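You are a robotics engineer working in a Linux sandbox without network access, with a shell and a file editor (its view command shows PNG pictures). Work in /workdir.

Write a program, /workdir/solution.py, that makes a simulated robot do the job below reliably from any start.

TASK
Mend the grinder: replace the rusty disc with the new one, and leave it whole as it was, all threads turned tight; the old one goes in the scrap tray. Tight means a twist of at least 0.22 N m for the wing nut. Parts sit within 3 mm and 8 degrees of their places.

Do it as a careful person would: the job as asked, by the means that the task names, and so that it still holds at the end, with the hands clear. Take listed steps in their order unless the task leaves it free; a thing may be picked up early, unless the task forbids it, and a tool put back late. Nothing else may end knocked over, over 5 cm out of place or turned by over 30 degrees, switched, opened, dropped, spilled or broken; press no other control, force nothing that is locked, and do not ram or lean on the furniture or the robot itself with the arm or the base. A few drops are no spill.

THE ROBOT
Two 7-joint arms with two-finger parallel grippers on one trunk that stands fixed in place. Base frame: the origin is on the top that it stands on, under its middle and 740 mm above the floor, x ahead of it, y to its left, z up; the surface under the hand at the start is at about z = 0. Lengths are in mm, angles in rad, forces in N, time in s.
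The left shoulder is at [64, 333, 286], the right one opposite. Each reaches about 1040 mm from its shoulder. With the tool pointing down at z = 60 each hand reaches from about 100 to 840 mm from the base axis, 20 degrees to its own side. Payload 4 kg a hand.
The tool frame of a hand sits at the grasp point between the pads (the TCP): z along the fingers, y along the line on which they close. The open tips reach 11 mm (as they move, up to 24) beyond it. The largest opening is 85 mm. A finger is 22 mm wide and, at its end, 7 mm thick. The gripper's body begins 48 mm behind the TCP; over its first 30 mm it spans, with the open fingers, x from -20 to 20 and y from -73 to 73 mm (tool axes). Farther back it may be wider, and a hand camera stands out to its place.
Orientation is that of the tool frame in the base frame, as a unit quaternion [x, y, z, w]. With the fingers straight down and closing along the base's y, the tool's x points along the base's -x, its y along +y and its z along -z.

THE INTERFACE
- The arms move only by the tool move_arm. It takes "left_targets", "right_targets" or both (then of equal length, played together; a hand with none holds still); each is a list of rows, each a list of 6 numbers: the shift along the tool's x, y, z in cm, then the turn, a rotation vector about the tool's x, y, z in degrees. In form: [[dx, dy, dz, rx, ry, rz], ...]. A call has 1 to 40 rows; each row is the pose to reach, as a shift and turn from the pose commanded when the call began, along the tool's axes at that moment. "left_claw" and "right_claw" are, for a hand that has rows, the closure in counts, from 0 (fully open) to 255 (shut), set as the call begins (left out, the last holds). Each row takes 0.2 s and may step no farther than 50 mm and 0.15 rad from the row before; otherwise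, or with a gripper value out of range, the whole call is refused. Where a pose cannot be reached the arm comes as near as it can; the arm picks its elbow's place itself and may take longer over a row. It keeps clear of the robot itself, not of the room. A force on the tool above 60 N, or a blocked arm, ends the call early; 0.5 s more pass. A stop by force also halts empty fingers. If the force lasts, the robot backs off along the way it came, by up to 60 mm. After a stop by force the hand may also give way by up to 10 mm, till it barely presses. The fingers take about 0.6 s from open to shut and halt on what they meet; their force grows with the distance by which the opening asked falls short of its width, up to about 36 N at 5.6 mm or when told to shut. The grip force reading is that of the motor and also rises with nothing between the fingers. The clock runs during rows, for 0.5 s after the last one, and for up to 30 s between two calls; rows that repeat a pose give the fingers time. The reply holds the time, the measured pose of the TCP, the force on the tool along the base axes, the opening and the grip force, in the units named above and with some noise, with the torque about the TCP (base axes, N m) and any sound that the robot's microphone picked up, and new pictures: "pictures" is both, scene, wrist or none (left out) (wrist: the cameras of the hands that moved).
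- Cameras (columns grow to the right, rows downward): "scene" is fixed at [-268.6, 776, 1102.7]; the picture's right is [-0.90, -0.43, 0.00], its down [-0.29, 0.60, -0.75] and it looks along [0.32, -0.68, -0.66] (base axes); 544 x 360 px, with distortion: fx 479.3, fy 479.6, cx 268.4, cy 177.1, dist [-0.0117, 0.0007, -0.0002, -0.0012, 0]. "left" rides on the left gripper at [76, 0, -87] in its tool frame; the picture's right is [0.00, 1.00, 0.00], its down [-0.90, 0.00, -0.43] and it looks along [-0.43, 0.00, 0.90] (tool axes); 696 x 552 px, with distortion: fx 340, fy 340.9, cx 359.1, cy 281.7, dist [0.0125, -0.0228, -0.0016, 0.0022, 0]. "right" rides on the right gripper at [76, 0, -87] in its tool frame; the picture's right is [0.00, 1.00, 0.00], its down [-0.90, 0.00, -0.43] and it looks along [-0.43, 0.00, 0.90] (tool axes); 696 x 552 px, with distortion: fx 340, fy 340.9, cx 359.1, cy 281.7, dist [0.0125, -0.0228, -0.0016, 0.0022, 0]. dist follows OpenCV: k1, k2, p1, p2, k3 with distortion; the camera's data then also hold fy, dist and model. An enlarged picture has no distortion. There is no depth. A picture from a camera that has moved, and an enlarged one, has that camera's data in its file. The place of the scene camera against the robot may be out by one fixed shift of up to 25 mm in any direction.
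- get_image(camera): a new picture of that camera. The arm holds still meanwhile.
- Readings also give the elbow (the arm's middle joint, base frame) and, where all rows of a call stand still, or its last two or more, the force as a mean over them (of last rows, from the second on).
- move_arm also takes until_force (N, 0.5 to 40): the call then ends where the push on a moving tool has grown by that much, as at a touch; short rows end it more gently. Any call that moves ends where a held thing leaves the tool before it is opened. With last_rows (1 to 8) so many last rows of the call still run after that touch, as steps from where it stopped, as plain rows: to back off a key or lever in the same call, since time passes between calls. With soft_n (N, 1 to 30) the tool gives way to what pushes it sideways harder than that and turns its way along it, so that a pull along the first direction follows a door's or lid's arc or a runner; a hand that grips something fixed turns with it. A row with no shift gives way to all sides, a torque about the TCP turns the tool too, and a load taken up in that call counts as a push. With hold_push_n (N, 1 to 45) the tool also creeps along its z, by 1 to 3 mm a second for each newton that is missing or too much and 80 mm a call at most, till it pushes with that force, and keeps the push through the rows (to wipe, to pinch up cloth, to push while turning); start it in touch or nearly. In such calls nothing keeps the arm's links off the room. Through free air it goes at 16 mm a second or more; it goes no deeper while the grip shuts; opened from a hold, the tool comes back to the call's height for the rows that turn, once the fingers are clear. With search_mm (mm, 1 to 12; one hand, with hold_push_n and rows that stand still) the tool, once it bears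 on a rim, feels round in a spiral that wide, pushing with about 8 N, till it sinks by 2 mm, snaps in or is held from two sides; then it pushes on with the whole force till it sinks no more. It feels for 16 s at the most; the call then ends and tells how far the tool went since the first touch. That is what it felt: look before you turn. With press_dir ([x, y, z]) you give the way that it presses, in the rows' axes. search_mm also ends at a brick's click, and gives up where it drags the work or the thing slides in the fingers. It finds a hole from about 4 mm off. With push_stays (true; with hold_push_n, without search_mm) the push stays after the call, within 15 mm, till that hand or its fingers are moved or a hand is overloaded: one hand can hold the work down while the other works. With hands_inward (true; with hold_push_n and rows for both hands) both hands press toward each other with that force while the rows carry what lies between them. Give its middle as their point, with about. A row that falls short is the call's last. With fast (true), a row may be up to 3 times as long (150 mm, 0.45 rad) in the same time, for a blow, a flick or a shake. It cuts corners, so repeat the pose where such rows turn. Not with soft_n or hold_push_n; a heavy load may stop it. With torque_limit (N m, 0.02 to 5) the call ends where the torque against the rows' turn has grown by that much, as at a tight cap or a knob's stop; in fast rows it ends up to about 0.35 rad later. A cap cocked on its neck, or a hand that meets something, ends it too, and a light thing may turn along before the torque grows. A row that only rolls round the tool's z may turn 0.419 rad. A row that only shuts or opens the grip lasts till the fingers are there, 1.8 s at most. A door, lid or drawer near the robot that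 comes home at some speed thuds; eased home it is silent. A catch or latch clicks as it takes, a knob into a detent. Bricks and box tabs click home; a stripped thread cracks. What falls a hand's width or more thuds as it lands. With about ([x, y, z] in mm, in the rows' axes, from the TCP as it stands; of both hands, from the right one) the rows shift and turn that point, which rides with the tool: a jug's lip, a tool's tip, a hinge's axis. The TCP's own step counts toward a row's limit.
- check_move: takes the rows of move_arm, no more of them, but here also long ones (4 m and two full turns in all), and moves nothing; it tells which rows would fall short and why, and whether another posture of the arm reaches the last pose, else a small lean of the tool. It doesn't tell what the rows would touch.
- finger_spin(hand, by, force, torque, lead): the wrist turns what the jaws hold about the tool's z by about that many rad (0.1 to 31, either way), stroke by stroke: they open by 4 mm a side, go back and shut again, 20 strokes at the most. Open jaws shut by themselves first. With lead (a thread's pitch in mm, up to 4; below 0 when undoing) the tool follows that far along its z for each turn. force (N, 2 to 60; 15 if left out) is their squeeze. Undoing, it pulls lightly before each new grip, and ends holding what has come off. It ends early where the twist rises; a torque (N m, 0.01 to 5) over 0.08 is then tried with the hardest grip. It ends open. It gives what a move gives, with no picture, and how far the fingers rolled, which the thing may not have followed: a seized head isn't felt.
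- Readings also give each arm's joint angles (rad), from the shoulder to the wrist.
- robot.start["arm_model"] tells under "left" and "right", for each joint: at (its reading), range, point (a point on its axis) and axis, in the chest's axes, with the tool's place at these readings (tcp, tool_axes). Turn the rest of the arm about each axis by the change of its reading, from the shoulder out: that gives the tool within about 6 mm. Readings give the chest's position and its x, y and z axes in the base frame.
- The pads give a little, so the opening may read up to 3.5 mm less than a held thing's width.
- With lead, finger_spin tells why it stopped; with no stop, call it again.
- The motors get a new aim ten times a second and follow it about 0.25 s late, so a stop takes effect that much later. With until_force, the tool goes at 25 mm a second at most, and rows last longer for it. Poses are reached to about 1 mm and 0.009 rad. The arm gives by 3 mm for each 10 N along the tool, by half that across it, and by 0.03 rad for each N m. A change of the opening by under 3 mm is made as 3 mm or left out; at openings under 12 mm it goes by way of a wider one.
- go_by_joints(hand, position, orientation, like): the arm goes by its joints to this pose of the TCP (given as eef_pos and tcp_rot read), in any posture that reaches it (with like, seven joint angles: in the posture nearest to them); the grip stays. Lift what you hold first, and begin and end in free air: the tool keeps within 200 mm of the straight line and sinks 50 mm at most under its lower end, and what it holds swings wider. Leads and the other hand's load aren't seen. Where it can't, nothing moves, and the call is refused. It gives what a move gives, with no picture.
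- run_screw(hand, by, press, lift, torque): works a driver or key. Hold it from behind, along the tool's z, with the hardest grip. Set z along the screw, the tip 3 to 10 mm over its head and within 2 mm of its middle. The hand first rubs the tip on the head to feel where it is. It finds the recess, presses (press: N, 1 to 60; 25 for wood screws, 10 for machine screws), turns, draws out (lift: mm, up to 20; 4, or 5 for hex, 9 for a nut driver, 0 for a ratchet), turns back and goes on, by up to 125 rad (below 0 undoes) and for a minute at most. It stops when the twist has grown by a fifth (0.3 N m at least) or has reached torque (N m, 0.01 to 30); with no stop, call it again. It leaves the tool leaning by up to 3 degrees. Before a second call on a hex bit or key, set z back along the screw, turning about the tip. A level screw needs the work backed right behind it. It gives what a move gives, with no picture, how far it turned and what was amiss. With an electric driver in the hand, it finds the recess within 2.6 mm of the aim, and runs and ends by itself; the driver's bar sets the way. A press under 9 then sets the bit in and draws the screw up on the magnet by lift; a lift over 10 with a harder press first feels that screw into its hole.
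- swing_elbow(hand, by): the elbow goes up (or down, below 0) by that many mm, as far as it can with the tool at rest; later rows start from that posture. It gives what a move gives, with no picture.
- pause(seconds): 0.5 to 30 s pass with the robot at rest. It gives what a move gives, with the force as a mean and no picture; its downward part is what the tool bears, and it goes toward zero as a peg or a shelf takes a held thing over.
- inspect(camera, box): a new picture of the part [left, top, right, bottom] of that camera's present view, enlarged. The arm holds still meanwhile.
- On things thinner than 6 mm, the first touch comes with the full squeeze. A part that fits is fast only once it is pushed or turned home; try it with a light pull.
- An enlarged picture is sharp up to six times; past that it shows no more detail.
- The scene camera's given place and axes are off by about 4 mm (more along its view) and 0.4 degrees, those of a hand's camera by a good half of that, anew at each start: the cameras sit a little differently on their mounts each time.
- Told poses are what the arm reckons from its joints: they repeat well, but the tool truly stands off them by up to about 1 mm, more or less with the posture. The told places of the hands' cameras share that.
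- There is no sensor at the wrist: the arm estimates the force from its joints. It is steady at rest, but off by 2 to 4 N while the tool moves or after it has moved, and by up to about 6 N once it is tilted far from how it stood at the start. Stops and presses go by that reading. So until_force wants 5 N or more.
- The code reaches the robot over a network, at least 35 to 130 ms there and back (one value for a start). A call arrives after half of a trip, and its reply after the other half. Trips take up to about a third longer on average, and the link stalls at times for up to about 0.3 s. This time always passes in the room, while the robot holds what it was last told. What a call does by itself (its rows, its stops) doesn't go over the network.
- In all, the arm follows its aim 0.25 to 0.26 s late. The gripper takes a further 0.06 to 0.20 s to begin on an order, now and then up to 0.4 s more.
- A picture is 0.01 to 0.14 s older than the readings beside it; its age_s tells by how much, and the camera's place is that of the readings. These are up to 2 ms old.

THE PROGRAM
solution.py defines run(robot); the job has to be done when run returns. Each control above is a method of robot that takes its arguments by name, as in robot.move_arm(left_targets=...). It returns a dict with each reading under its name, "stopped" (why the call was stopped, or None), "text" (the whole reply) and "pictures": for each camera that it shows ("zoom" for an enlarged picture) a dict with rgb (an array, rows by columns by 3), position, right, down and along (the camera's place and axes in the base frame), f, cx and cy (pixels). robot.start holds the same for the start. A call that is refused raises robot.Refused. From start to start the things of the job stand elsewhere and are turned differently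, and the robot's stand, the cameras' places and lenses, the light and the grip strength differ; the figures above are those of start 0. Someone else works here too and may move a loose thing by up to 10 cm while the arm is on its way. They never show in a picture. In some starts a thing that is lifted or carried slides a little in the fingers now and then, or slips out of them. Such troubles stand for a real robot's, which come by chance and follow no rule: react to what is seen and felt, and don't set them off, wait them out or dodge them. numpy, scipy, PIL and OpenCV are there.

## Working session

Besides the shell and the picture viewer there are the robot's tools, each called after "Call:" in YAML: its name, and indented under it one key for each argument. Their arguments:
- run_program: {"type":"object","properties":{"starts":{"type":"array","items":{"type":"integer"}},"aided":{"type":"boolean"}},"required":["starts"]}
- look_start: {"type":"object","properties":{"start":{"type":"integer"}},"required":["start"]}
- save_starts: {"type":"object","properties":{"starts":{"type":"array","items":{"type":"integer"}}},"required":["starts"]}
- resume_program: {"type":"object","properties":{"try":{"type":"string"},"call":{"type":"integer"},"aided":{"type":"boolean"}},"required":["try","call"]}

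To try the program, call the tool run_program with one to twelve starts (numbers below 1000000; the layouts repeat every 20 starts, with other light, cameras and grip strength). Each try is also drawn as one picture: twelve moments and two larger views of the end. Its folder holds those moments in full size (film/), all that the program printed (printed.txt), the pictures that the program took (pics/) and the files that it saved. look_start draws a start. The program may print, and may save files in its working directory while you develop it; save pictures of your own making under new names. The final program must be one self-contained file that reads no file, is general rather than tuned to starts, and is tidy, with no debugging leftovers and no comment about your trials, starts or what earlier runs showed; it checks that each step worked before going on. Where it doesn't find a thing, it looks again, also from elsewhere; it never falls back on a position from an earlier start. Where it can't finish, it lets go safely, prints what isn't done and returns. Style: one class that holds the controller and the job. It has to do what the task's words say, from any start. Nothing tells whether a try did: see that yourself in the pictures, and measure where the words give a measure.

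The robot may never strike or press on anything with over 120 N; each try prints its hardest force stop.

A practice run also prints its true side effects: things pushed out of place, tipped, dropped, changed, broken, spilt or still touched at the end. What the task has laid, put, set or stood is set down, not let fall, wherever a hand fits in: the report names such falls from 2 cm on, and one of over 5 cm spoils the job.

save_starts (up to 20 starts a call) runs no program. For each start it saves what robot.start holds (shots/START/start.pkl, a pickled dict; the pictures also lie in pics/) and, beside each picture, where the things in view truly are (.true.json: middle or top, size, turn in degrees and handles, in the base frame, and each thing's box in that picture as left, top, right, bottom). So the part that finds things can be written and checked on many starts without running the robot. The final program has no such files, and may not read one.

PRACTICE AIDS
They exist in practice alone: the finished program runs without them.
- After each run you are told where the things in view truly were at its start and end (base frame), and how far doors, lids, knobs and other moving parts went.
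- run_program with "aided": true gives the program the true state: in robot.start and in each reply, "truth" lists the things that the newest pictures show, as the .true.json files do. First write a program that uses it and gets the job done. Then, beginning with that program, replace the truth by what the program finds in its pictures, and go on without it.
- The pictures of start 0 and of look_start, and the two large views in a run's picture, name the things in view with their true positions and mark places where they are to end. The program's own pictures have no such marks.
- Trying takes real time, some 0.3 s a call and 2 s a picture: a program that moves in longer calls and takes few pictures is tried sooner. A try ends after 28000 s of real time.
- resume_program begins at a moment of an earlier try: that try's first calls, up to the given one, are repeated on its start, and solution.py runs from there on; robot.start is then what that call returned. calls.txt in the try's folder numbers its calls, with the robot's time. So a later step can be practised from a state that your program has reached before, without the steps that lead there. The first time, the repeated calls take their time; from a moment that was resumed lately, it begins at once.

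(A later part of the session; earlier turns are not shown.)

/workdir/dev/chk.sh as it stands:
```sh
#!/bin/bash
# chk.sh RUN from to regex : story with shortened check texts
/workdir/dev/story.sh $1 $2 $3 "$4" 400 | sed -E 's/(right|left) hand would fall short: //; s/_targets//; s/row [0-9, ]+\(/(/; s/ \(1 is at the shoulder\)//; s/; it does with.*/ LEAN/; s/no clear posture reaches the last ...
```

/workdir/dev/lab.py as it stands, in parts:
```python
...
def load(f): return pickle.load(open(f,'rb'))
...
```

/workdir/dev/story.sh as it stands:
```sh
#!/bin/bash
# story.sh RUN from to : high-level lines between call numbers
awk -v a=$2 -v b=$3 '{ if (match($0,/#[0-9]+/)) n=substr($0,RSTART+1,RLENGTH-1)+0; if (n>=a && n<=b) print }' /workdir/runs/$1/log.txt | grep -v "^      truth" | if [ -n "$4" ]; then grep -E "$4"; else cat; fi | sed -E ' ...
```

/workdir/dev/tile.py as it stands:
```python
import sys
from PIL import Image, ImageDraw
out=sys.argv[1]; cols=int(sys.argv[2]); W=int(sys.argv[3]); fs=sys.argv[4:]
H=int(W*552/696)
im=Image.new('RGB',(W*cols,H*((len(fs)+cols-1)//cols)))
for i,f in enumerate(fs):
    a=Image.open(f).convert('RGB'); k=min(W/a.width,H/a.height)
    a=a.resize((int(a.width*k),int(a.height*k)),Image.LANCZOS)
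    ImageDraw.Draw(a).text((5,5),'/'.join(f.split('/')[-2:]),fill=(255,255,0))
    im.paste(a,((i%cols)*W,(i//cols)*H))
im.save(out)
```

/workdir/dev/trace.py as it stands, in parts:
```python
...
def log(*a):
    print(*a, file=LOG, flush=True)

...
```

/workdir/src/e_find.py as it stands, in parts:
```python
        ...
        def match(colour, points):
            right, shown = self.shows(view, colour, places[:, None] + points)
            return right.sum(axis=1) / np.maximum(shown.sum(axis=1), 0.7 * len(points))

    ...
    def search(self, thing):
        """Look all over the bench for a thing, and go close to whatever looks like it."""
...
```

Call:
run_program:
  starts: [61,62,68,70,71,72,73,75]
  aided: true

```text
start 61: the program ran to its end; ended at 893 s after 444 calls; force stops 0; side effects: none; picture: runs/023_start61/film.png
truly, at the start (base frame, mm): new disc middle [299.0, -436.0, 14.0], turned -5.0 degrees; pressure bridge middle [260.0, -200.0, 153.0], turned -90.0 degrees; wing nut middle [260.0, -128.0, 152.0], turned -90.0 degrees; wing nut middle [260.0, -272.0, 152.0], turned -90.0 degrees; rusty disc middle [260.0, -200.0, 114.0], turned -90.0 degrees; scrap tray top [181.0, 36.0, 4.0], turned -57.0 degrees; leaflet middle [527.0, -554.0, 133.0], turned -93.0 degrees; scrubbing brush middle [610.0, 104.0, 42.0], turned -84.0 degrees
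truly, at the end (base frame, mm): new disc middle [260.0, -200.0, 114.0], turned 90.0 degrees; pressure bridge middle [261.0, -199.0, 153.0], turned -90.0 degrees; wing nut middle [260.0, -128.0, 152.0], turned -96.0 degrees; wing nut middle [260.0, -272.0, 152.0], turned -108.0 degrees; rusty disc middle [182.0, 34.0, 18.0], turned -78.0 degrees; scrap tray top [181.0, 36.0, 4.0], turned -57.0 degrees; scrap tray middle [181.0, 36.0, 20.0], turned -57.0 degrees
The grinder is mended.
t 892.9 calls 444 real 1344

start 62: the program ran to its end; ended at 1040 s after 508 calls; force stops 0; side effects: none; picture: runs/023_start62/film.png
truly, at the start (base frame, mm): new disc middle [307.0, -292.0, 14.0], turned 21.0 degrees; pressure bridge middle [219.0, -64.0, 153.0], turned -45.0 degrees; wing nut middle [168.0, -13.0, 152.0], turned -45.0 degrees; wing nut middle [270.0, -115.0, 152.0], turned -45.0 degrees; rusty disc middle [219.0, -64.0, 114.0], turned -45.0 degrees; scrap tray top [97.0, 132.0, 4.0], turned -33.0 degrees; leaflet middle [611.0, -164.0, 133.0], turned -64.0 degrees
truly, at the end (base frame, mm): new disc middle [219.0, -63.0, 114.0], turned 45.0 degrees; pressure bridge middle [218.0, -64.0, 153.0], turned -45.0 degrees; wing nut middle [168.0, -13.0, 152.0], turned 63.0 degrees; wing nut middle [270.0, -115.0, 152.0], turned 103.0 degrees; rusty disc middle [98.0, 132.0, 18.0], turned -3.0 degrees; scrap tray top [97.0, 132.0, 4.0], turned -33.0 degrees; scrap tray middle [97.0, 132.0, 20.0], turned -33.0 degrees; scrubbing brush middle [252.0, 398.0, 42.0], turned -39.0 degrees
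Trouble: the new disc is not where it should be.
Trouble: the first wing nut is not where it should be.
The grinder is mended.
t 1040.2 calls 508 real 1519

start 68: the program ran to its end; ended at 763 s after 635 calls; force stops 0; side effects: none; picture: runs/023_start68/film.png
truly, at the start (base frame, mm): new disc middle [61.0, -199.0, 14.0], turned -88.0 degrees; pressure bridge middle [260.0, -50.0, 153.0], turned -90.0 degrees; wing nut middle [260.0, 22.0, 152.0], turned -90.0 degrees; wing nut middle [260.0, -122.0, 152.0], turned -90.0 degrees; rusty disc middle [260.0, -50.0, 114.0], turned -90.0 degrees; scrap tray top [206.0, 196.0, 4.0], turned -98.0 degrees; scrap tray middle [206.0, 196.0, 20.0], turned -98.0 degrees
truly, at the end (base frame, mm): new disc middle [61.0, -199.0, 14.0], turned -88.0 degrees; pressure bridge middle [461.0, 199.0, 23.0], turned -63.0 degrees; wing nut middle [441.0, 20.0, 11.0], turned 8.0 degrees; wing nut middle [421.0, -101.0, 11.0], turned -43.0 degrees; rusty disc middle [321.0, 400.0, 14.0], turned 15.0 degrees; scrap tray top [206.0, 196.0, 4.0], turned -98.0 degrees; scrap tray middle [206.0, 196.0, 20.0], turned -98.0 degrees; noodle bowl middle [570.0, 520.0, 43.0], turned -90.0 degrees; scrubbing brush middle [610.0, 253.0, 42.0], turned -84.0 degrees
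Trouble: this hand does not reach the tray.
Trouble: this hand does not reach the tray.
Trouble: this hand does not reach the tray.
Trouble: this hand does not reach the tray.
Trouble: this hand does not reach the tray.
Trouble: this hand does not reach the tray.
Trouble: this hand does not reach the tray.
Trouble: this hand does not reach the tray.
Not done: scrap the rusty disc; fit the new disc; fit the bridge; tighten the first wing nut; tighten the second wing nut.
t 763.1 calls 635 real 1259

start 70: the program ran to its end; ended at 994 s after 474 calls; force stops 0; side effects: none; picture: runs/023_start70/film.png
truly, at the start (base frame, mm): new disc middle [536.0, -207.0, 14.0], turned 148.0 degrees; pressure bridge middle [361.0, -134.0, 153.0], turned -45.0 degrees; wing nut middle [310.0, -83.0, 152.0], turned -45.0 degrees; wing nut middle [412.0, -185.0, 152.0], turned -45.0 degrees; rusty disc middle [361.0, -134.0, 114.0], turned -45.0 degrees; scrap tray top [194.0, 39.0, 4.0], turned -18.0 degrees; leaflet middle [738.0, -102.0, 133.0], turned -41.0 degrees
truly, at the end (base frame, mm): new disc middle [360.0, -135.0, 114.0], turned -136.0 degrees; pressure bridge middle [361.0, -134.0, 153.0], turned -45.0 degrees; wing nut middle [310.0, -83.0, 152.0], turned 101.0 degrees; wing nut middle [412.0, -185.0, 152.0], turned 89.0 degrees; rusty disc middle [194.0, 39.0, 18.0], turned 11.0 degrees; scrap tray top [194.0, 39.0, 4.0], turned -18.0 degrees; scrap tray middle [194.0, 39.0, 20.0], turned -18.0 degrees
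Trouble: the new disc is not where it should be.
The grinder is mended.
t 994.3 calls 474 real 1509

start 71: the program ran to its end; ended at 1278 s after 756 calls; force stops 0; side effects: none; picture: runs/023_start71/film.png
truly, at the start (base frame, mm): new disc middle [529.0, -207.0, 14.0], turned 141.0 degrees; pressure bridge middle [361.0, -134.0, 153.0], turned -45.0 degrees; wing nut middle [310.0, -83.0, 152.0], turned -45.0 degrees; wing nut middle [412.0, -185.0, 152.0], turned -45.0 degrees; rusty disc middle [361.0, -134.0, 114.0], turned -45.0 degrees; scrap tray top [127.0, -123.0, 4.0], turned -26.0 degrees
truly, at the end (base frame, mm): new disc middle [360.0, -134.0, 114.0], turned 135.0 degrees; pressure bridge middle [360.0, -134.0, 153.0], turned -45.0 degrees; wing nut middle [310.0, -83.0, 152.0], turned 98.0 degrees; wing nut middle [412.0, -185.0, 152.0], turned 91.0 degrees; rusty disc middle [130.0, -124.0, 18.0], turned -53.0 degrees; scrap tray top [127.0, -123.0, 4.0], turned -26.0 degrees; scrap tray middle [127.0, -123.0, 20.0], turned -26.0 degrees
Trouble: the rusty disc is not where it should be.
Trouble: the rusty disc is not where it should be.
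Trouble: the rusty disc is not where it should be.
Trouble: the rusty disc is not where it should be.
Trouble: the rusty disc is not where it should be.
The grinder is mended.
t 1277.6 calls 756 real 1764

start 72: the program ran to its end; ended at 880 s after 443 calls; force stops 0; side effects: none; picture: runs/023_start72/film.png
truly, at the start (base frame, mm): new disc middle [458.0, -331.0, 14.0], turned -43.0 degrees; pressure bridge middle [361.0, -134.0, 153.0], turned -45.0 degrees; wing nut middle [310.0, -83.0, 152.0], turned -45.0 degrees; wing nut middle [412.0, -185.0, 152.0], turned -45.0 degrees; rusty disc middle [361.0, -134.0, 114.0], turned -45.0 degrees; scrap tray top [264.0, 89.0, 4.0], turned -55.0 degrees
truly, at the end (base frame, mm): new disc middle [361.0, -134.0, 114.0], turned -45.0 degrees; pressure bridge middle [360.0, -135.0, 153.0], turned -45.0 degrees; wing nut middle [310.0, -83.0, 152.0], turned 105.0 degrees; wing nut middle [412.0, -185.0, 152.0], turned 91.0 degrees; rusty disc middle [263.0, 88.0, 18.0], turned -26.0 degrees; scrap tray top [264.0, 89.0, 4.0], turned -55.0 degrees; scrap tray middle [264.0, 89.0, 20.0], turned -55.0 degrees
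The grinder is mended.
t 880.0 calls 443 real 1339

start 73: the program ran to its end; ended at 899 s after 438 calls; force stops 0; side effects: none; picture: runs/023_start73/film.png
truly, at the start (base frame, mm): new disc middle [359.0, -342.0, 14.0], turned 96.0 degrees; pressure bridge middle [361.0, -134.0, 153.0], turned -45.0 degrees; wing nut middle [310.0, -83.0, 152.0], turned -45.0 degrees; wing nut middle [412.0, -185.0, 152.0], turned -45.0 degrees; rusty disc middle [361.0, -134.0, 114.0], turned -45.0 degrees; scrap tray top [259.0, 115.0, 4.0], turned -51.0 degrees; scrap tray middle [259.0, 115.0, 20.0], turned -51.0 degrees; leaflet middle [712.0, -176.0, 133.0], turned -41.0 degrees
truly, at the end (base frame, mm): new disc middle [360.0, -135.0, 114.0], turned 135.0 degrees; pressure bridge middle [360.0, -135.0, 153.0], turned -45.0 degrees; wing nut middle [310.0, -83.0, 152.0], turned -84.0 degrees; wing nut middle [412.0, -185.0, 152.0], turned 90.0 degrees; rusty disc middle [258.0, 113.0, 18.0], turned -24.0 degrees; scrap tray top [259.0, 115.0, 4.0], turned -51.0 degrees; scrap tray middle [259.0, 115.0, 20.0], turned -51.0 degrees
The grinder is mended.
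t 899.2 calls 438 real 1328

start 75: the program ran to its end; ended at 872 s after 431 calls; force stops 0; side effects: none; picture: runs/023_start75/film.png
truly, at the start (base frame, mm): new disc middle [389.0, -201.0, 14.0], turned 115.0 degrees; pressure bridge middle [290.0, -64.0, 153.0], turned -45.0 degrees; wing nut middle [239.0, -13.0, 152.0], turned -45.0 degrees; wing nut middle [341.0, -115.0, 152.0], turned -45.0 degrees; rusty disc middle [290.0, -64.0, 114.0], turned -45.0 degrees; scrap tray top [118.0, 140.0, 4.0], turned -53.0 degrees
truly, at the end (base frame, mm): new disc middle [290.0, -64.0, 114.0], turned 135.0 degrees; pressure bridge middle [289.0, -63.0, 153.0], turned -45.0 degrees; wing nut middle [239.0, -13.0, 152.0], turned -59.0 degrees; wing nut middle [341.0, -115.0, 152.0], turned 104.0 degrees; rusty disc middle [118.0, 139.0, 18.0], turned -36.0 degrees; scrap tray top [118.0, 140.0, 4.0], turned -53.0 degrees; scrap tray middle [118.0, 140.0, 20.0], turned -53.0 degrees
The grinder is mended.
t 872.1 calls 431 real 1292
```

```bash
cd /workdir && grep -n "leant" runs/023_*/log.txt | cut -c1-200 | head -5; grep -nE "^(scrap|!!)" runs/023_start68/log.txt | head -5; n=$(grep -E "^scrap" runs/023_start68/log.txt | head -1 | grep -oE "#[0-9]+" | tr -d '#'); EL=1 dev/chk.sh 023_start68 $n $((n+50)) 'check|hold|scrap|!!|approach' 220 | head -40; grep "found" runs/023_start68/log.txt
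```

```text
249:scrap t413.4 #185 rusty disc
299:!! scrap: this hand does not reach the tray
322:scrap t466.7 #242 rusty disc
373:!! scrap: this hand does not reach the tray
396:scrap t508.9 #299 rusty disc
scrap t413.4 #185 rusty disc
approach t413.4 #185 rusty disc (205.9 198.2 -0.4 | r0.1 p-0.4 y81.2)
 #187 check left 12 (row 12: joint 4 at its end; short by 63.0 mm and 0.0 rad; NOPOST LEAN
 #188 check left 12 (row 12: joint 4 at its end; short by 63.0 mm and 0.0 rad; NOPOST LEAN
 #189 check left 13 (row 13: joint 4 at its end; short by 54.0 mm and 0.0 rad; NOPOST LEAN
 #190 check left 15 (row 15: joint 4 at its end; short by 63.0 mm and 0.0 rad; NOPOST LEAN
 #191 check left 20 (row 20: joint 4 at its end; short by 71.0 mm and 0.0 rad; NOPOST LEAN
 #195 check right 34 (row 16: joint 4 at its end; short by 8.0 mm and 0.052 rad; OTHER)
 #196 check right 35 (row 16: joint 4 at its end; short by 8.0 mm and 0.07 rad; OTHER)
 #197 check right 34 (row 15: joint 4 at its end; short by 4.0 mm and 0.017 rad; OTHER)
 #198 check right 24 (row 10: joint 4 at its end; short by 6.0 mm and 0.07 rad; OTHER)
 #199 check right 21 (row 9: joint 4 at its end; short by 7.0 mm and 0.07 rad; OTHER)
 hold (260.3 -49.0 139.2 | r0.0 p0.0 y90.0) 29.7 True
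check_grasp t439.5 #216  
 #219 check left 15 (row 11: joint 4 at its end; short by 4.0 mm and 0.017 rad; NOPOST LEAN
 #220 check left 15 (row 12: joint 4 at its end; short by 24.0 mm and 0.017 rad; NOPOST LEAN
 #221 check left 14 (row 11: joint 4 at its end; short by 17.0 mm and 0.087 rad; NOPOST LEAN
 #222 check left 15 (row 15: joint 4 at its end; short by 57.0 mm and 0.0 rad; NOPOST LEAN
 #223 check left 18 (row 18: joint 4 at its end; short by 60.0 mm and 0.0 rad; NOPOST LEAN
 #224 check left 15 (row 15: joint 4 at its end; short by 57.0 mm and 0.0 rad; NOPOST LEAN
 #225 check left 22 (row 22: joint 4 at its end; short by 61.0 mm and 0.0 rad; NOPOST LEAN
 #226 check left 14 (row 14: joint 4 at its end; short by 57.0 mm and 0.0 rad; NOPOST LEAN
 #227 check left 26 (row 26: joint 4 at its end; short by 61.0 mm and 0.0 rad; NOPOST LEAN
 #228 check left 17 (row 17: joint 4 at its end; short by 54.0 mm and 0.0 rad; NOPOST LEAN
 #229 check left 30 (row 30: joint 4 at its end; short by 69.0 mm and 0.0 rad; NOPOST LEAN
!! scrap: this hand does not reach the tray
check_grasp t449.3 #230
check_grasp t455.6 #235
      found [('grinder', '(258.6 -50.5 0.0 | r0.0 p0.0 y-90.1)'), ('new disc', '(60.5 -196.6 -0.5 | r-0.0 p0.0 y-0.4)'), ('scrap tray', '(205.9 198.2 -0.4 | r0.1 p-0.4 y81.2)')]
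```

```bash
cd /workdir && n=$(grep -nE "^!!" runs/023_start71/log.txt | head -1 | cut -d: -f1); sed -n "$((n-28)),$((n+3))p" runs/023_start71/log.txt | grep -v "^      truth" | cut -c1-230
```

```text
pick t426.9 #200 rusty disc (126.0 -123.2 0.1 | r-0.1 p-0.5 y154.3)
approach t426.9 #200 rusty disc (126.0 -123.2 0.1 | r-0.1 p-0.5 y154.3)
   #202 check right_targets 13 right hand would fall short: row 13 (row 13: joint 4 at its end (1 is at the shoulder); short by 29.0 mm and 0.0 rad; no clear posture reaches the last pose from here; it does with the tool turned by
   #203 check right_targets 13 right hand would fall short: row 13 (row 13: joint 4 at its end (1 is at the shoulder); short by 19.0 mm and 0.0 rad; no clear posture reaches the last pose from here; it does with the tool turned by
   #204 check right_targets 13 right hand would fall short: row 13 (row 13: joint 4, 7 at its end (1 is at the shoulder); short by 22.0 mm and 0.0 rad; no clear posture reaches the last pose from here; it does with the tool turned
   #205 check right_targets 25 right hand would fall short: row 25 (row 25: joint 4 at its end (1 is at the shoulder); short by 19.0 mm and 0.0 rad; no clear posture reaches the last pose from here; it does with the tool turned by
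   #206 check right_targets 17 right hand would fall short: row 17 (row 17: joint 4 at its end (1 is at the shoulder); short by 29.0 mm and 0.0 rad; no clear posture reaches the last pose from here; it does with the tool turned by
   #208 t433.3 r 24  (259.5 -445.2 479.7 | r0.1 p-0.1 y96.6) F[0.2, 0.1, 0.4] Tz0.03 o55.2 j7 -1.12 el[-26, -353, 697] 
   #211 t434.6 l 3 {'left_claw': 90} (47.0 182.0 402.5 | r-0.2 p0.2 y136.3) F[-4.2, 0.8, 1.6] Tz0.07 o55.2 j7 -0.84 el[63, 493, 674] 
   #212 t435.4 l 0 {'hand': 'left', 'by': 100} (46.6 182.0 402.5 | r-0.2 p0.3 y136.3) F[-3.1, 1.4, 2.0] Tz0.07 o55.2 j7 -0.85 el[63, 494, 673] left hand out of reach, approached as far as the arm can: row 1
   #213 t436.7 l 3 {'left_claw': 90} (96.5 177.0 343.7 | r-0.2 p0.4 y139.1) F[-1.8, 0.5, 1.2] Tz0.13 o55.2 j7 -0.72 el[59, 489, 675] 
   #214 t437.6 l 0 {'hand': 'left', 'by': 100} (96.3 176.9 344.0 | r-0.2 p0.5 y139.1) F[-1.8, 0.6, 1.2] Tz0.14 o55.2 j7 -0.73 el[59, 490, 675] left hand out of reach, approached as far as the arm can: row 1
   #215 t438.7 l 3 {'left_claw': 90} (143.8 141.1 277.2 | r-0.1 p0.1 y142.4) F[-1.3, 0.8, 1.6] Tz0.03 o55.2 j7 -0.59 el[56, 423, 696] 
   #216 t439.9 l 3 {'left_claw': 90} (178.9 95.9 223.5 | r-0.2 p0.2 y144.8) F[-2.0, 2.3, -0.4] Tz0.04 o55.2 j7 -0.49 el[65, 333, 707] 
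   #217 t441.0 l 3 {'left_claw': 90} (202.5 15.4 224.1 | r0.0 p0.0 y150.3) F[-1.1, 0.6, 0.8] Tz0.03 o55.2 j7 -0.53 el[75, 251, 699] 
   #218 t442.2 l 3 {'left_claw': 90} (258.4 -40.7 224.9 | r0.0 p0.0 y156.1) F[0.0, 2.9, 0.3] Tz0.05 o55.2 j7 -0.51 el[96, 186, 680] 
   #219 t443.4 l 3 {'left_claw': 90} (320.6 -96.0 224.7 | r-0.2 p-0.0 y161.7) F[-0.1, 1.3, 0.0] Tz0.08 o55.2 j7 -0.52 el[130, 126, 647] 
   #220 t444.5 l 3 {'left_claw': 90} (362.7 -132.6 225.3 | r-0.1 p0.2 y165.3) F[-2.2, 2.3, 1.1] Tz0.0 o55.2 j7 -0.56 el[158, 92, 618] 
      hold (359.3 -134.4 139.2 | r0.0 p0.0 y165.1) 29.7 True
sight_grinder t444.5 #220 (359.3 -134.4 100.0 | r0.0 p0.0 y-44.9) 
      #221 support 0.87 at (360.1 -134.5 0.5 | r0.0 p-0.0 y-45.0)
   #222 t445.9 l 3  (363.6 -132.7 170.0 | r-0.1 p0.2 y165.3) F[-1.7, 0.2, 0.6] Tz0.11 o55.2 j7 -0.52 el[162, 74, 604] 
      #223 support 0.92 at (360.7 -134.6 101.0 | r0.1 p-0.2 y-48.4)
   #224 t446.7 l 1  (363.5 -132.8 171.5 | r-0.1 p0.3 y161.9) F[-0.1, 0.5, 0.4] Tz0.02 o55.2 j7 -0.47 el[163, 77, 606] 
   #225 t447.5 l 1  (361.6 -134.3 170.1 | r-0.1 p0.3 y161.9) F[-0.5, 0.1, 2.1] Tz0.06 o55.2 j7 -0.48 el[162, 76, 605] 
   #226 t448.2 l 1  (360.8 -134.8 170.3 | r-0.1 p0.3 y161.9) F[-0.6, -0.2, 1.2] Tz0.08 o55.2 j7 -0.48 el[162, 75, 605] 
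   #227 t451.8 l 15 {'until_force': 10} (363.8 -133.4 141.4 | r-0.1 p0.2 y161.9) F[-1.5, 1.5, 0.1] Tz-0.02 o55.2 j7 -0.47 el[169, 67, 596] 
!! pick: the rusty disc is not where it should be
!! take: the rusty disc is not where it should be
!! scrap: the rusty disc is not where it should be
withdraw t451.8 #227
```

```bash
cd /workdir && sed -n 249,275p runs/023_start68/log.txt | grep -v "^      truth" | cut -c1-330 | grep -vE "check left"; grep -E "^   #[0-9]+ t[0-9.]+ r " runs/023_start68/log.txt | cut -c1-170 | head -12; sed -n 322,345p runs/023_start68/log.txt | grep -v "^      truth" | cut -c1-250 | grep -vE "check left"
```

```text
scrap t413.4 #185 rusty disc
take t413.4 #185 rusty disc (205.9 198.2 -0.4 | r0.1 p-0.4 y81.2)
pick t413.4 #185 rusty disc (205.9 198.2 -0.4 | r0.1 p-0.4 y81.2)
approach t413.4 #185 rusty disc (205.9 198.2 -0.4 | r0.1 p-0.4 y81.2)
   #194 t418.2 l 15  (223.5 489.9 481.9 | r-0.1 p-0.1 y-171.7) F[1.6, -1.5, 0.7] Tz-0.13 o55.1 j7 0.53 el[-14, 307, 699] 
   #195 check right_targets 34 right hand would fall short: row 16, 17 (row 16: joint 4 at its end (1 is at the shoulder); short by 8.0 mm and 0.052 rad; another posture of the arm reaches the last pose)
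   #196 check right_targets 35 right hand would fall short: row 16, 17 (row 16: joint 4 at its end (1 is at the shoulder); short by 8.0 mm and 0.07 rad; another posture of the arm reaches the last pose)
   #197 check right_targets 34 right hand would fall short: row 15, 16, 17 (row 15: joint 4 at its end (1 is at the shoulder); short by 4.0 mm and 0.017 rad; another posture of the arm reaches the last pose)
   #198 check right_targets 24 right hand would fall short: row 10, 11 (row 10: joint 4 at its end (1 is at the shoulder); short by 6.0 mm and 0.07 rad; another posture of the arm reaches the last pose)
   #199 check right_targets 21 right hand would fall short: row 9, 10 (row 9: joint 4 at its end (1 is at the shoulder); short by 7.0 mm and 0.07 rad; another posture of the arm reaches the last pose)
   #200 t424.4 l 26 {'left_claw': 90} (262.3 -50.7 224.6 | r-0.0 p-0.2 y90.3) F[0.9, 0.1, 0.0] Tz-0.2 o55.1 j7 0.20 el[210, 229, 666] 
      hold (260.3 -49.0 139.2 | r0.0 p0.0 y90.0) 29.7 True
sight_grinder t424.4 #200 (260.3 -49.0 100.0 | r0.0 p0.0 y-90.0) 
      #201 support 0.84 at (259.9 -48.6 -0.7 | r0.0 p-0.0 y-90.0)
   #202 t425.7 l 3  (261.1 -49.7 169.4 | r-0.0 p-0.2 y90.4) F[1.6, -0.7, 0.9] Tz-0.08 o55.1 j7 0.15 el[226, 209, 653] 
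   #203 t426.5 l 1  (260.6 -48.6 169.6 | r0.0 p0.0 y90.4) F[1.8, -1.2, 0.8] Tz-0.13 o55.1 j7 0.15 el[226, 210, 654] 
   #204 t427.2 l 1  (260.6 -48.6 169.7 | r-0.1 p-0.1 y90.4) F[1.8, -1.2, 0.9] Tz-0.12 o55.1 j7 0.15 el[226, 210, 654] 
   #205 t428.0 l 1  (259.9 -49.2 168.3 | r-0.1 p-0.1 y90.4) F[2.1, -1.0, 0.2] Tz-0.11 o55.1 j7 0.15 el[226, 209, 653] 
      #206 support 0.91 at (260.1 -49.6 99.8 | r0.0 p-0.1 y-89.9)
   #207 t428.9 l 1  (261.9 -50.1 169.5 | r-0.0 p-0.2 y90.4) F[1.8, -1.5, -0.6] Tz-0.15 o55.1 j7 0.15 el[227, 209, 653] 
   #208 t429.6 l 1  (260.4 -50.2 169.2 | r-0.1 p-0.1 y90.4) F[2.3, -1.2, -0.9] Tz-0.1 o55.1 j7 0.15 el[226, 209, 653] 
   #12 t9.7 r 11  (315.0 -205.8 435.6 | r-0.0 p-0.4 y-102.3) F[0.3, 1.3, 0.6] Tz-0.12 o85.1 j7 0.89 el[41, -351, 706] 
   #15 t13.1 r 13  (314.5 -205.6 435.7 | r0.0 p0.3 y136.9) F[-0.6, 1.3, 2.3] Tz0.0 o85.1 j7 -1.21 el[37, -349, 706] 
   #18 t28.0 r 14  (98.5 -475.2 480.2 | r-0.0 p-0.1 y35.5) F[-0.4, 0.2, -1.1] Tz-0.25 o85.1 j7 -1.97 el[-146, -331, 653] 
scrap t466.7 #242 rusty disc
take t466.7 #242 rusty disc (205.9 198.2 -0.4 | r0.1 p-0.4 y81.2)
pick t466.7 #242 rusty disc (205.9 198.2 -0.4 | r0.1 p-0.4 y81.2)
approach t466.7 #242 rusty disc (205.9 198.2 -0.4 | r0.1 p-0.4 y81.2)
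   #250 t470.9 l 12  (60.6 480.9 480.3 | r0.3 p0.2 y-89.7) F[2.4, -1.9, -1.2] Tz-0.1 o55.1 j7 -0.45 el[-72, 221, 670] 
   #251 check right_targets 20 right hand would fall short: row 19, 20 (row 19: joint 4 at its end (1 is at the shoulder); short by 53.0 mm and 0.192 rad; no clear posture reaches the last pose from here; it does with the tool turned by [0.524, 0.0, 
   #252 check right_targets 20 right hand would fall short: row 19, 20 (row 19: joint 4 at its end (1 is at the shoulder); short by 53.0 mm and 0.14 rad; no clear posture reaches the last pose from here; it does with the tool turned by [0.506, -0.14,
   #253 check right_targets 20 right hand would fall short: row 19, 20 (row 19: joint 4 at its end (1 is at the shoulder); short by 53.0 mm and 0.157 rad; no clear posture reaches the last pose from here; it does with the tool turned by [0.506, 0.14,
   #254 check right_targets 20 right hand would fall short: row 19, 20 (row 19: joint 4 at its end (1 is at the shoulder); short by 53.0 mm and 0.105 rad; no clear posture reaches the last pose from here; it does with the tool turned by [0.367, -0.36
   #255 check right_targets 20 right hand would fall short: row 19, 20 (row 19: joint 4 at its end (1 is at the shoulder); short by 53.0 mm and 0.227 rad; no clear posture reaches the last pose from here; it does with the tool turned by [0.454, 0.262
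   #256 check right_targets 20 right hand would fall short: row 19, 20 (row 19: joint 4 at its end (1 is at the shoulder); short by 53.0 mm and 0.262 rad; no clear posture reaches the last pose from here; it does with the tool turned by [0.506, 0.14,
   #257 check right_targets 20 right hand would fall short: row 7, 19, 20 (row 7: the arm would meet the robot's body; short by 18.0 mm and 0.017 rad; no clear posture reaches the last pose from here; it does with the tool turned by [0.506, 0.14, 0.0
   #258 check right_targets 21 right hand would fall short: row 20, 21 (row 20: joint 4 at its end (1 is at the shoulder); short by 52.0 mm and 0.279 rad; no clear posture reaches the last pose from here; it does with the tool turned by [0.524, 0.0, 
   #259 check right_targets 24 right hand would fall short: row 22, 23, 24 (row 22: joint 4 at its end (1 is at the shoulder); short by 8.0 mm and 0.035 rad; no clear posture reaches the last pose from here; it does with the tool turned by [0.454, 0.
   #260 check right_targets 25 right hand would fall short: row 23, 24, 25 (row 23: joint 4 at its end (1 is at the shoulder); short by 12.0 mm and 0.07 rad; no clear posture reaches the last pose from here; it does with the tool turned by [0.506, 0.
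   #261 check right_targets 26 right hand would fall short: row 24, 25, 26 (row 24: joint 4 at its end (1 is at the shoulder); short by 15.0 mm and 0.087 rad; no clear posture reaches the last pose from here; it does with the tool turned by [0.524, 0
   #262 check right_targets 20 right hand would fall short: row 7, 8, 19, 20 (row 7: the arm would meet the robot's body; short by 42.0 mm and 0.035 rad; no clear posture reaches the last pose from here; it does with the tool turned by [0.454, 0.262,
   #263 t474.7 l 12 {'left_claw': 90} (318.6 399.6 124.7 | r-0.2 p0.0 y-165.1) F[0.6, -3.1, 0.5] Tz-0.04 o55.1 j7 -0.01 el[149, 360, 696] 
      hold (319.2 399.7 39.9 | r-0.2 p0.2 y-165.1) 29.7 True
```

```bash
cd /workdir && cat dev/lab.py | head -50; python3 - <<'E'
import pickle
s=pickle.load(open('shots/8/start.pkl','rb'))
m=s['arm_model']['right']
for k,v in m.items(): print(k,v)
E
```

```text
import pickle,glob,json,sys,time,os
src=''.join(open(f).read() for f in sorted(glob.glob('/workdir/src/*.py')))
exec(src)
np.set_printoptions(precision=2,suppress=True,linewidth=200)
def load(f): return pickle.load(open(f,'rb'))
class Fake:
    def __init__(s,d): s.start=d
    def get_image(s,camera): return {'pictures':{camera:s.start['pictures'][camera]}}
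def mender(start):
    m=GrinderMender(Fake(load(f'/workdir/shots/{start}/start.pkl')))
    for h in HANDS: m.calibrate(h)
    return m
def truth(start):
    T={}
    for c in ('scene','left','right'):
        for t in json.load(open(f'/workdir/shots/{start}/pics/000_{c}.true.json'))['things']:
            if 'centre' in t: T[t['name']]=t
            else: T.setdefault(t['name'],dict(t,centre=t['top']))
    return T
def draw(v,view,things,k=1.0,gain=1.0):
    im=np.clip(view['rgb'][...,::-1]*gain,0,255).astype(np.uint8); im=cv2.resize(im,None,fx=k,fy=k,interpolation=cv2.INTER_CUBIC)
    for i,(sh,po) in enumerate(things):
        idx=v.outline(view,sh,po,[t for j,t in enumerate(things) if j!=i])
        px,_=v.project(view,moved(po,sh['points'][idx]))
        for q in (px+0.5)*k-0.5: cv2.circle(im,(int(q[0]*16),int(q[1]*16)),16,[(0,255,0),(255,0,255),(0,255,255),(255,255,0),(0,0,255)][i%5],-1,cv2.LINE_AA,4)
    return im
def sheet(ims,cols,f='/workdir/dev/t.png'):
    H=max(i.shape[0] for i in ims);W=max(i.shape[1] for i in ims)
    out=np.zeros((H*((len(ims)+cols-1)//cols),W*cols,3),np.uint8)
    for n,i in enumerate(ims): out[n//cols*H:n//cols*H+i.shape[0],n%cols*W:n%cols*W+i.shape[1]]=i
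    cv2.imwrite(f,out)
def six(T): return np.r_[T[:3,3],np.degrees(Rotation.from_matrix(T[:3,:3]).as_rotvec())]
def replay(run,n,start=None):
    """mender + view for saved picture n of a run"""
    picture,hand,state,mount,corr=load(f'/workdir/runs/{run}/p{n:04d}.pkl')
    m=GrinderMender(Fake(load('/workdir/shots/0/start.pkl')))
    m.state=state; m.mount=mount; m.correction=corr; m.hand=hand
    m.margins=np.full(CELLS,200.)
    v=m.make_view(picture,hand)
    return m,v
def classes(v):
    c=v['colours']; out=np.zeros(v['rgb'].shape,np.uint8)
    for k,col in (('wood',(60,140,60)),('metal',(220,220,220)),('rust',(0,160,255)),('red',(0,0,255))): out[c[k]]=col
    out[~v['clear']]//=3
    return out
at [1.46067, -0.21066, 0.8142, 1.61635, 0.15324, 1.66993, 2.49896]
range [[-3.05433, 3.05433], [-2.19911, 2.19911], [-3.05433, 3.05433], [0.03491, 2.53073], [-3.05433, 3.05433], [-2.04204, 2.04204], [-3.05433, 3.05433]]
point [[60.0, -330.0, -128.3], [65.3, -330.6, 0.0], [66.8, -375.0, 205.8], [58.2, -413.8, 412.5], [220.4, -284.5, 434.1], [304.7, -221.2, 444.5], [304.6, -221.1, 277.1]]
axis [[0.0, 0.0, 1.0], [-0.9939, 0.1099, 0.0], [0.023, 0.2079, -0.9779], [-0.6041, 0.7823, 0.1521], [-0.7968, -0.5961, -0.099], [-0.5991, 0.8007, 0.0002], [0.0001, -0.0002, 1.0]]
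slides [False, False, False, False, False, False, False]
tcp [304.5, -221.0, 135.0]
tool_axes [[-1.0, 0.0004, 0.0001], [0.0004, 1.0, 0.0002], [-0.0001, 0.0002, -1.0]]
```

```bash
cd /workdir && cat > dev/forces.py <<'E'
import re,sys,glob,numpy as np
for d in sorted(glob.glob(f'/workdir/runs/{sys.argv[1]}*')):
    phase='';out={}
    for l in open(d+'/log.txt'):
        m=re.match(r'(unscrew|fasten|pick|set_down|slide_on|lay_aside|search|bring_over_seat|tighten|sweep) ',l)
        if m: phase=m.group(1)
        m=re.search(r' F\[([^]]*)\]',l)
        if m and phase:
            f=np.array(eval(m.group(1))); out.setdefault(phase,[]).append((np.hypot(*f[:2]),abs(f[2])))
    print(d[-12:],' '.join(f"{k}:{np.max(v,axis=0)[0]:.0f}/{np.max(v,axis=0)[1]:.0f}" for k,v in out.items()))
E
python3 dev/forces.py 023; dev/chk.sh 023_start62 0 600 '!!' 100; grep -B14 -m1 "^!!" runs/023_start62/log.txt | cut -c1-200 | sed -E 's/(pressure bridge|scrap tray|leaflet|rusty disc|scrubbing brush)[^;]*;?//g'
```

```text
/023_start61 unscrew:5/10 lay_aside:2/4 set_down:2/5 pick:5/6 bring_over_seat:2/6 slide_on:8/9 tighten:3/2
/023_start62 unscrew:5/9 lay_aside:1/4 set_down:2/4 pick:3/7 bring_over_seat:2/7 slide_on:9/10 search:3/2 tighten:5/2
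/023_start68 unscrew:7/9 lay_aside:3/5 set_down:3/4 pick:4/7
/023_start70 unscrew:7/9 lay_aside:2/3 set_down:2/4 pick:2/5 search:1/1 bring_over_seat:2/5 slide_on:5/7 tighten:3/2
/023_start71 unscrew:7/8 lay_aside:2/3 set_down:2/4 pick:4/6 search:3/2 bring_over_seat:2/5 slide_on:7/8 tighten:1/1
/023_start72 unscrew:6/8 lay_aside:2/2 set_down:3/4 pick:3/4 bring_over_seat:3/5 slide_on:7/7 tighten:3/3
/023_start73 unscrew:5/7 lay_aside:2/3 set_down:4/4 pick:5/4 bring_over_seat:3/5 slide_on:8/7 tighten:3/4
/023_start75 unscrew:6/10 lay_aside:3/4 set_down:3/6 pick:3/6 bring_over_seat:2/7 slide_on:6/11 tighten:1/3
!! mount_part: the new disc is not where it should be
!! pick: the nut is not where it should be
!! take: the nut is not where it should be
!! start_nut: the nut is not where it should be
!! fasten: the nut is not where it should be
   #248 t502.0 r 1  (218.1 -63.5 169.5 | r0.6 p0.2 y-104.4) F[0.5, 1.9, -6.3] Tz-0.07 o30.0 j7 0.50 el[62, -234, 695] 
slide_on t502.0 #248  
sink t502.0 #248  
   #249 t506.5 r 17 {'until_force': 12} (218.9 -63.0 139.4 | r0.3 p0.4 y-104.3) F[0.7, 1.6, -3.0] Tz0.0 o30.0 j7 0.59 el[69, -206, 688] stopped in row 17 (right hand): the force on the tool changed by
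release t506.5 #249 (218.8 -64.1 100.0 | r0.0 p0.0 y45.0)
   #250 t507.5 r 1 {'right_claw': 123} (218.9 -62.9 139.4 | r0.8 p0.1 y-104.3) F[0.8, 1.6, -0.5] Tz-0.05 o44.4 j7 0.57 el[67, -205, 688] 
   #251 t508.5 r 2  (218.8 -63.6 179.6 | r0.8 p0.3 y-104.3) F[0.9, 3.2, -2.5] Tz-0.15 o44.4 j7 0.47 el[63, -243, 698] 
   #252 t509.8 r 1 {'right_claw': 90} (218.1 -62.7 224.6 | r0.8 p0.3 y-104.3) F[-0.4, 1.7, -1.1] Tz-0.05 o55.2 j7 0.37 el[63, -280, 704] 
seated t509.8 #252 new disc
sight_grinder t509.8 #252 (218.8 -64.1 100.0 | r0.0 p0.0 y-45.0) 
      #253 support 0.73 at (218.7 -64.7 -0.4 | r-0.0 p0.0 y-45.0)
      truth new disc [219.0, -63.0, 114.0] y45.0 t0 [100.0, 128.0];  wing nut [360.0, 62.0, 11.0] y75.0 t0 [0.0, 22.0]; wing nut [362.0, -15
      #253 support 0.83 at (218.2 -66.5 94.4 | r-0.0 p0.3 y-44.8)
      truth new disc [219.0, -63.0, 114.0] y45.0 t0 [100.0, 128.0];  wing nut [360.0, 62.0, 11.0] y75.0 t0 [0.0, 22.0]; wing nut [362.0, -15
!! mount_part: the new disc is not where it should be
```

```bash
cd /workdir && for r in 62 70; do n=$(grep -nE "^!! pick" runs/023_start$r/log.txt | head -1 | cut -d: -f1); sed -n "$((n-12)),$((n))p" runs/023_start$r/log.txt | sed -E 's/(scrap tray|leaflet|rusty disc|scrubbing brush)[^;]*;?//g' | cut -c1-260; echo; done
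```

```text
pick t592.8 #309 first wing nut (269.6 -115.6 141.0 | r0.0 p0.0 y-44.9)
approach t592.8 #309 first wing nut (269.6 -115.6 141.0 | r0.0 p0.0 y-44.9)
   #312 t597.3 r 16 {'right_claw': 90} (360.6 -160.7 112.3 | r0.4 p-0.2 y-148.3) F[1.3, 0.4, -1.5] Tz0.02 o55.2 j7 0.24 el[182, -221, 673] 
      hold (360.5 -159.9 25.8 | r0.0 p0.0 y-148.3) 16.3 True
sight t597.3 #312 first wing nut
      #313 support 0.94 at (360.3 -159.9 -0.4 | r0.0 p0.0 y-148.2)
      truth new disc [219.0, -63.0, 114.0] y45.0 t0 [100.0, 128.0]; pressure bridge [218.0, -64.0, 153.0] y-45.0 t0 [130.0, 176.0]; wing nut [360.0, 62.0, 11.0] y75.0 t0 [0.0, 22.0]; wing nut [362.0, -159.0, 11.0] y-148.0 t0 [0.0, 22.0];    
   #314 t598.9 r 3  (360.8 -160.9 56.7 | r0.4 p-0.2 y-148.3) F[1.1, 1.5, -0.2] Tz0.06 o55.2 j7 0.31 el[227, -197, 648] 
   #315 t599.7 r 1  (359.9 -160.0 56.9 | r0.3 p-0.1 y-148.3) F[0.5, 0.5, -1.1] Tz0.04 o55.2 j7 0.30 el[226, -197, 649] 
   #316 t600.5 r 1  (360.6 -159.3 56.0 | r0.3 p-0.1 y-148.3) F[-0.3, 0.2, -0.7] Tz0.06 o55.2 j7 0.30 el[227, -196, 648] 
   #317 t601.4 r 1  (360.1 -159.7 55.8 | r0.3 p-0.1 y-148.3) F[0.8, 0.0, 0.0] Tz0.08 o55.2 j7 0.31 el[227, -196, 648] 
      #318 support 0.01 at (360.9 -159.9 -0.4 | r0.0 p0.0 y-148.2)
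!! pick: the first wing nut is not where it should be

approach t490.1 #230 new disc (361.1 -132.6 100.0 | r0.0 p0.0 y-44.8)
   #233 t495.5 r 18 {'right_claw': 90} (534.4 -206.3 123.2 | r0.1 p-0.3 y-174.8) F[-0.8, -0.2, 1.5] Tz0.16 o55.5 j7 -0.17 el[300, -276, 627] 
      hold (534.4 -205.6 38.5 | r-0.0 p-0.0 y-174.9) 29.7 True
sight t495.5 #233 new disc
      #234 support 0.89 at (537.5 -205.6 2.7 | r0.3 p-0.2 y-31.9)
      truth new disc [536.0, -207.0, 14.0] y148.0 t0 [0.0, 28.0]; pressure bridge [518.0, -422.0, 23.0] y-56.0 t0 [0.0, 46.0]; wing nut [421.0, 40.0, 11.0] y28.0 t0 [0.0, 22.0]; wing nut [379.0, -299.0, 11.0] y-14.0 t0 [0.0, 22.0];   
approach t495.5 #234 new disc (361.1 -132.6 100.0 | r0.0 p0.0 y-44.8)
   #237 t497.6 r 1 {'right_claw': 90} (536.9 -206.7 126.6 | r-0.2 p0.1 y178.1) F[-0.9, -0.3, -0.8] Tz-0.1 o55.5 j7 -0.27 el[296, -272, 629] 
      hold (537.3 -205.7 41.9 | r-0.2 p0.3 y178.1) 29.7 True
   #238 t498.9 r 3  (536.7 -205.9 71.2 | r-0.2 p0.1 y178.1) F[-0.2, 0.5, 0.7] Tz0.31 o55.5 j7 -0.27 el[325, -264, 606] 
   #239 t499.7 r 1  (537.5 -205.6 72.2 | r-0.2 p0.2 y178.1) F[0.9, -0.6, 1.0] Tz0.18 o55.5 j7 -0.27 el[324, -264, 607] 
      #240 support 0.18 at (538.3 -205.2 2.7 | r0.4 p-0.2 y-32.4)
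!! pick: the new disc is not where it should be
```

```bash
cd /workdir && n=$(grep -nE "^!! pick" runs/023_start70/log.txt | head -1 | cut -d: -f1); sed -n "$((n)),\$p" runs/023_start70/log.txt | grep -m1 truth | cut -c1-100; grep -hE "support .* at .*" runs/023_start*/log.txt | awk '{print $3}' | sort -n | awk '{a[int($1*10)]++} END{for(k=0;k<10;k++) printf "%d:%d ",k,a[k]; print ""}'; python3 dev/tile.py dev/t.png 2 600 runs/023_start70/v0234* runs/023_start70/v0240*
```

```text
      truth new disc [529.0, -281.0, 14.0] y147.0 t0 [0.0, 28.0]; pressure bridge [518.0, -422.0, 23
0:1 1:1 2:0 3:0 4:0 5:17 6:18 7:36 8:118 9:341 
```

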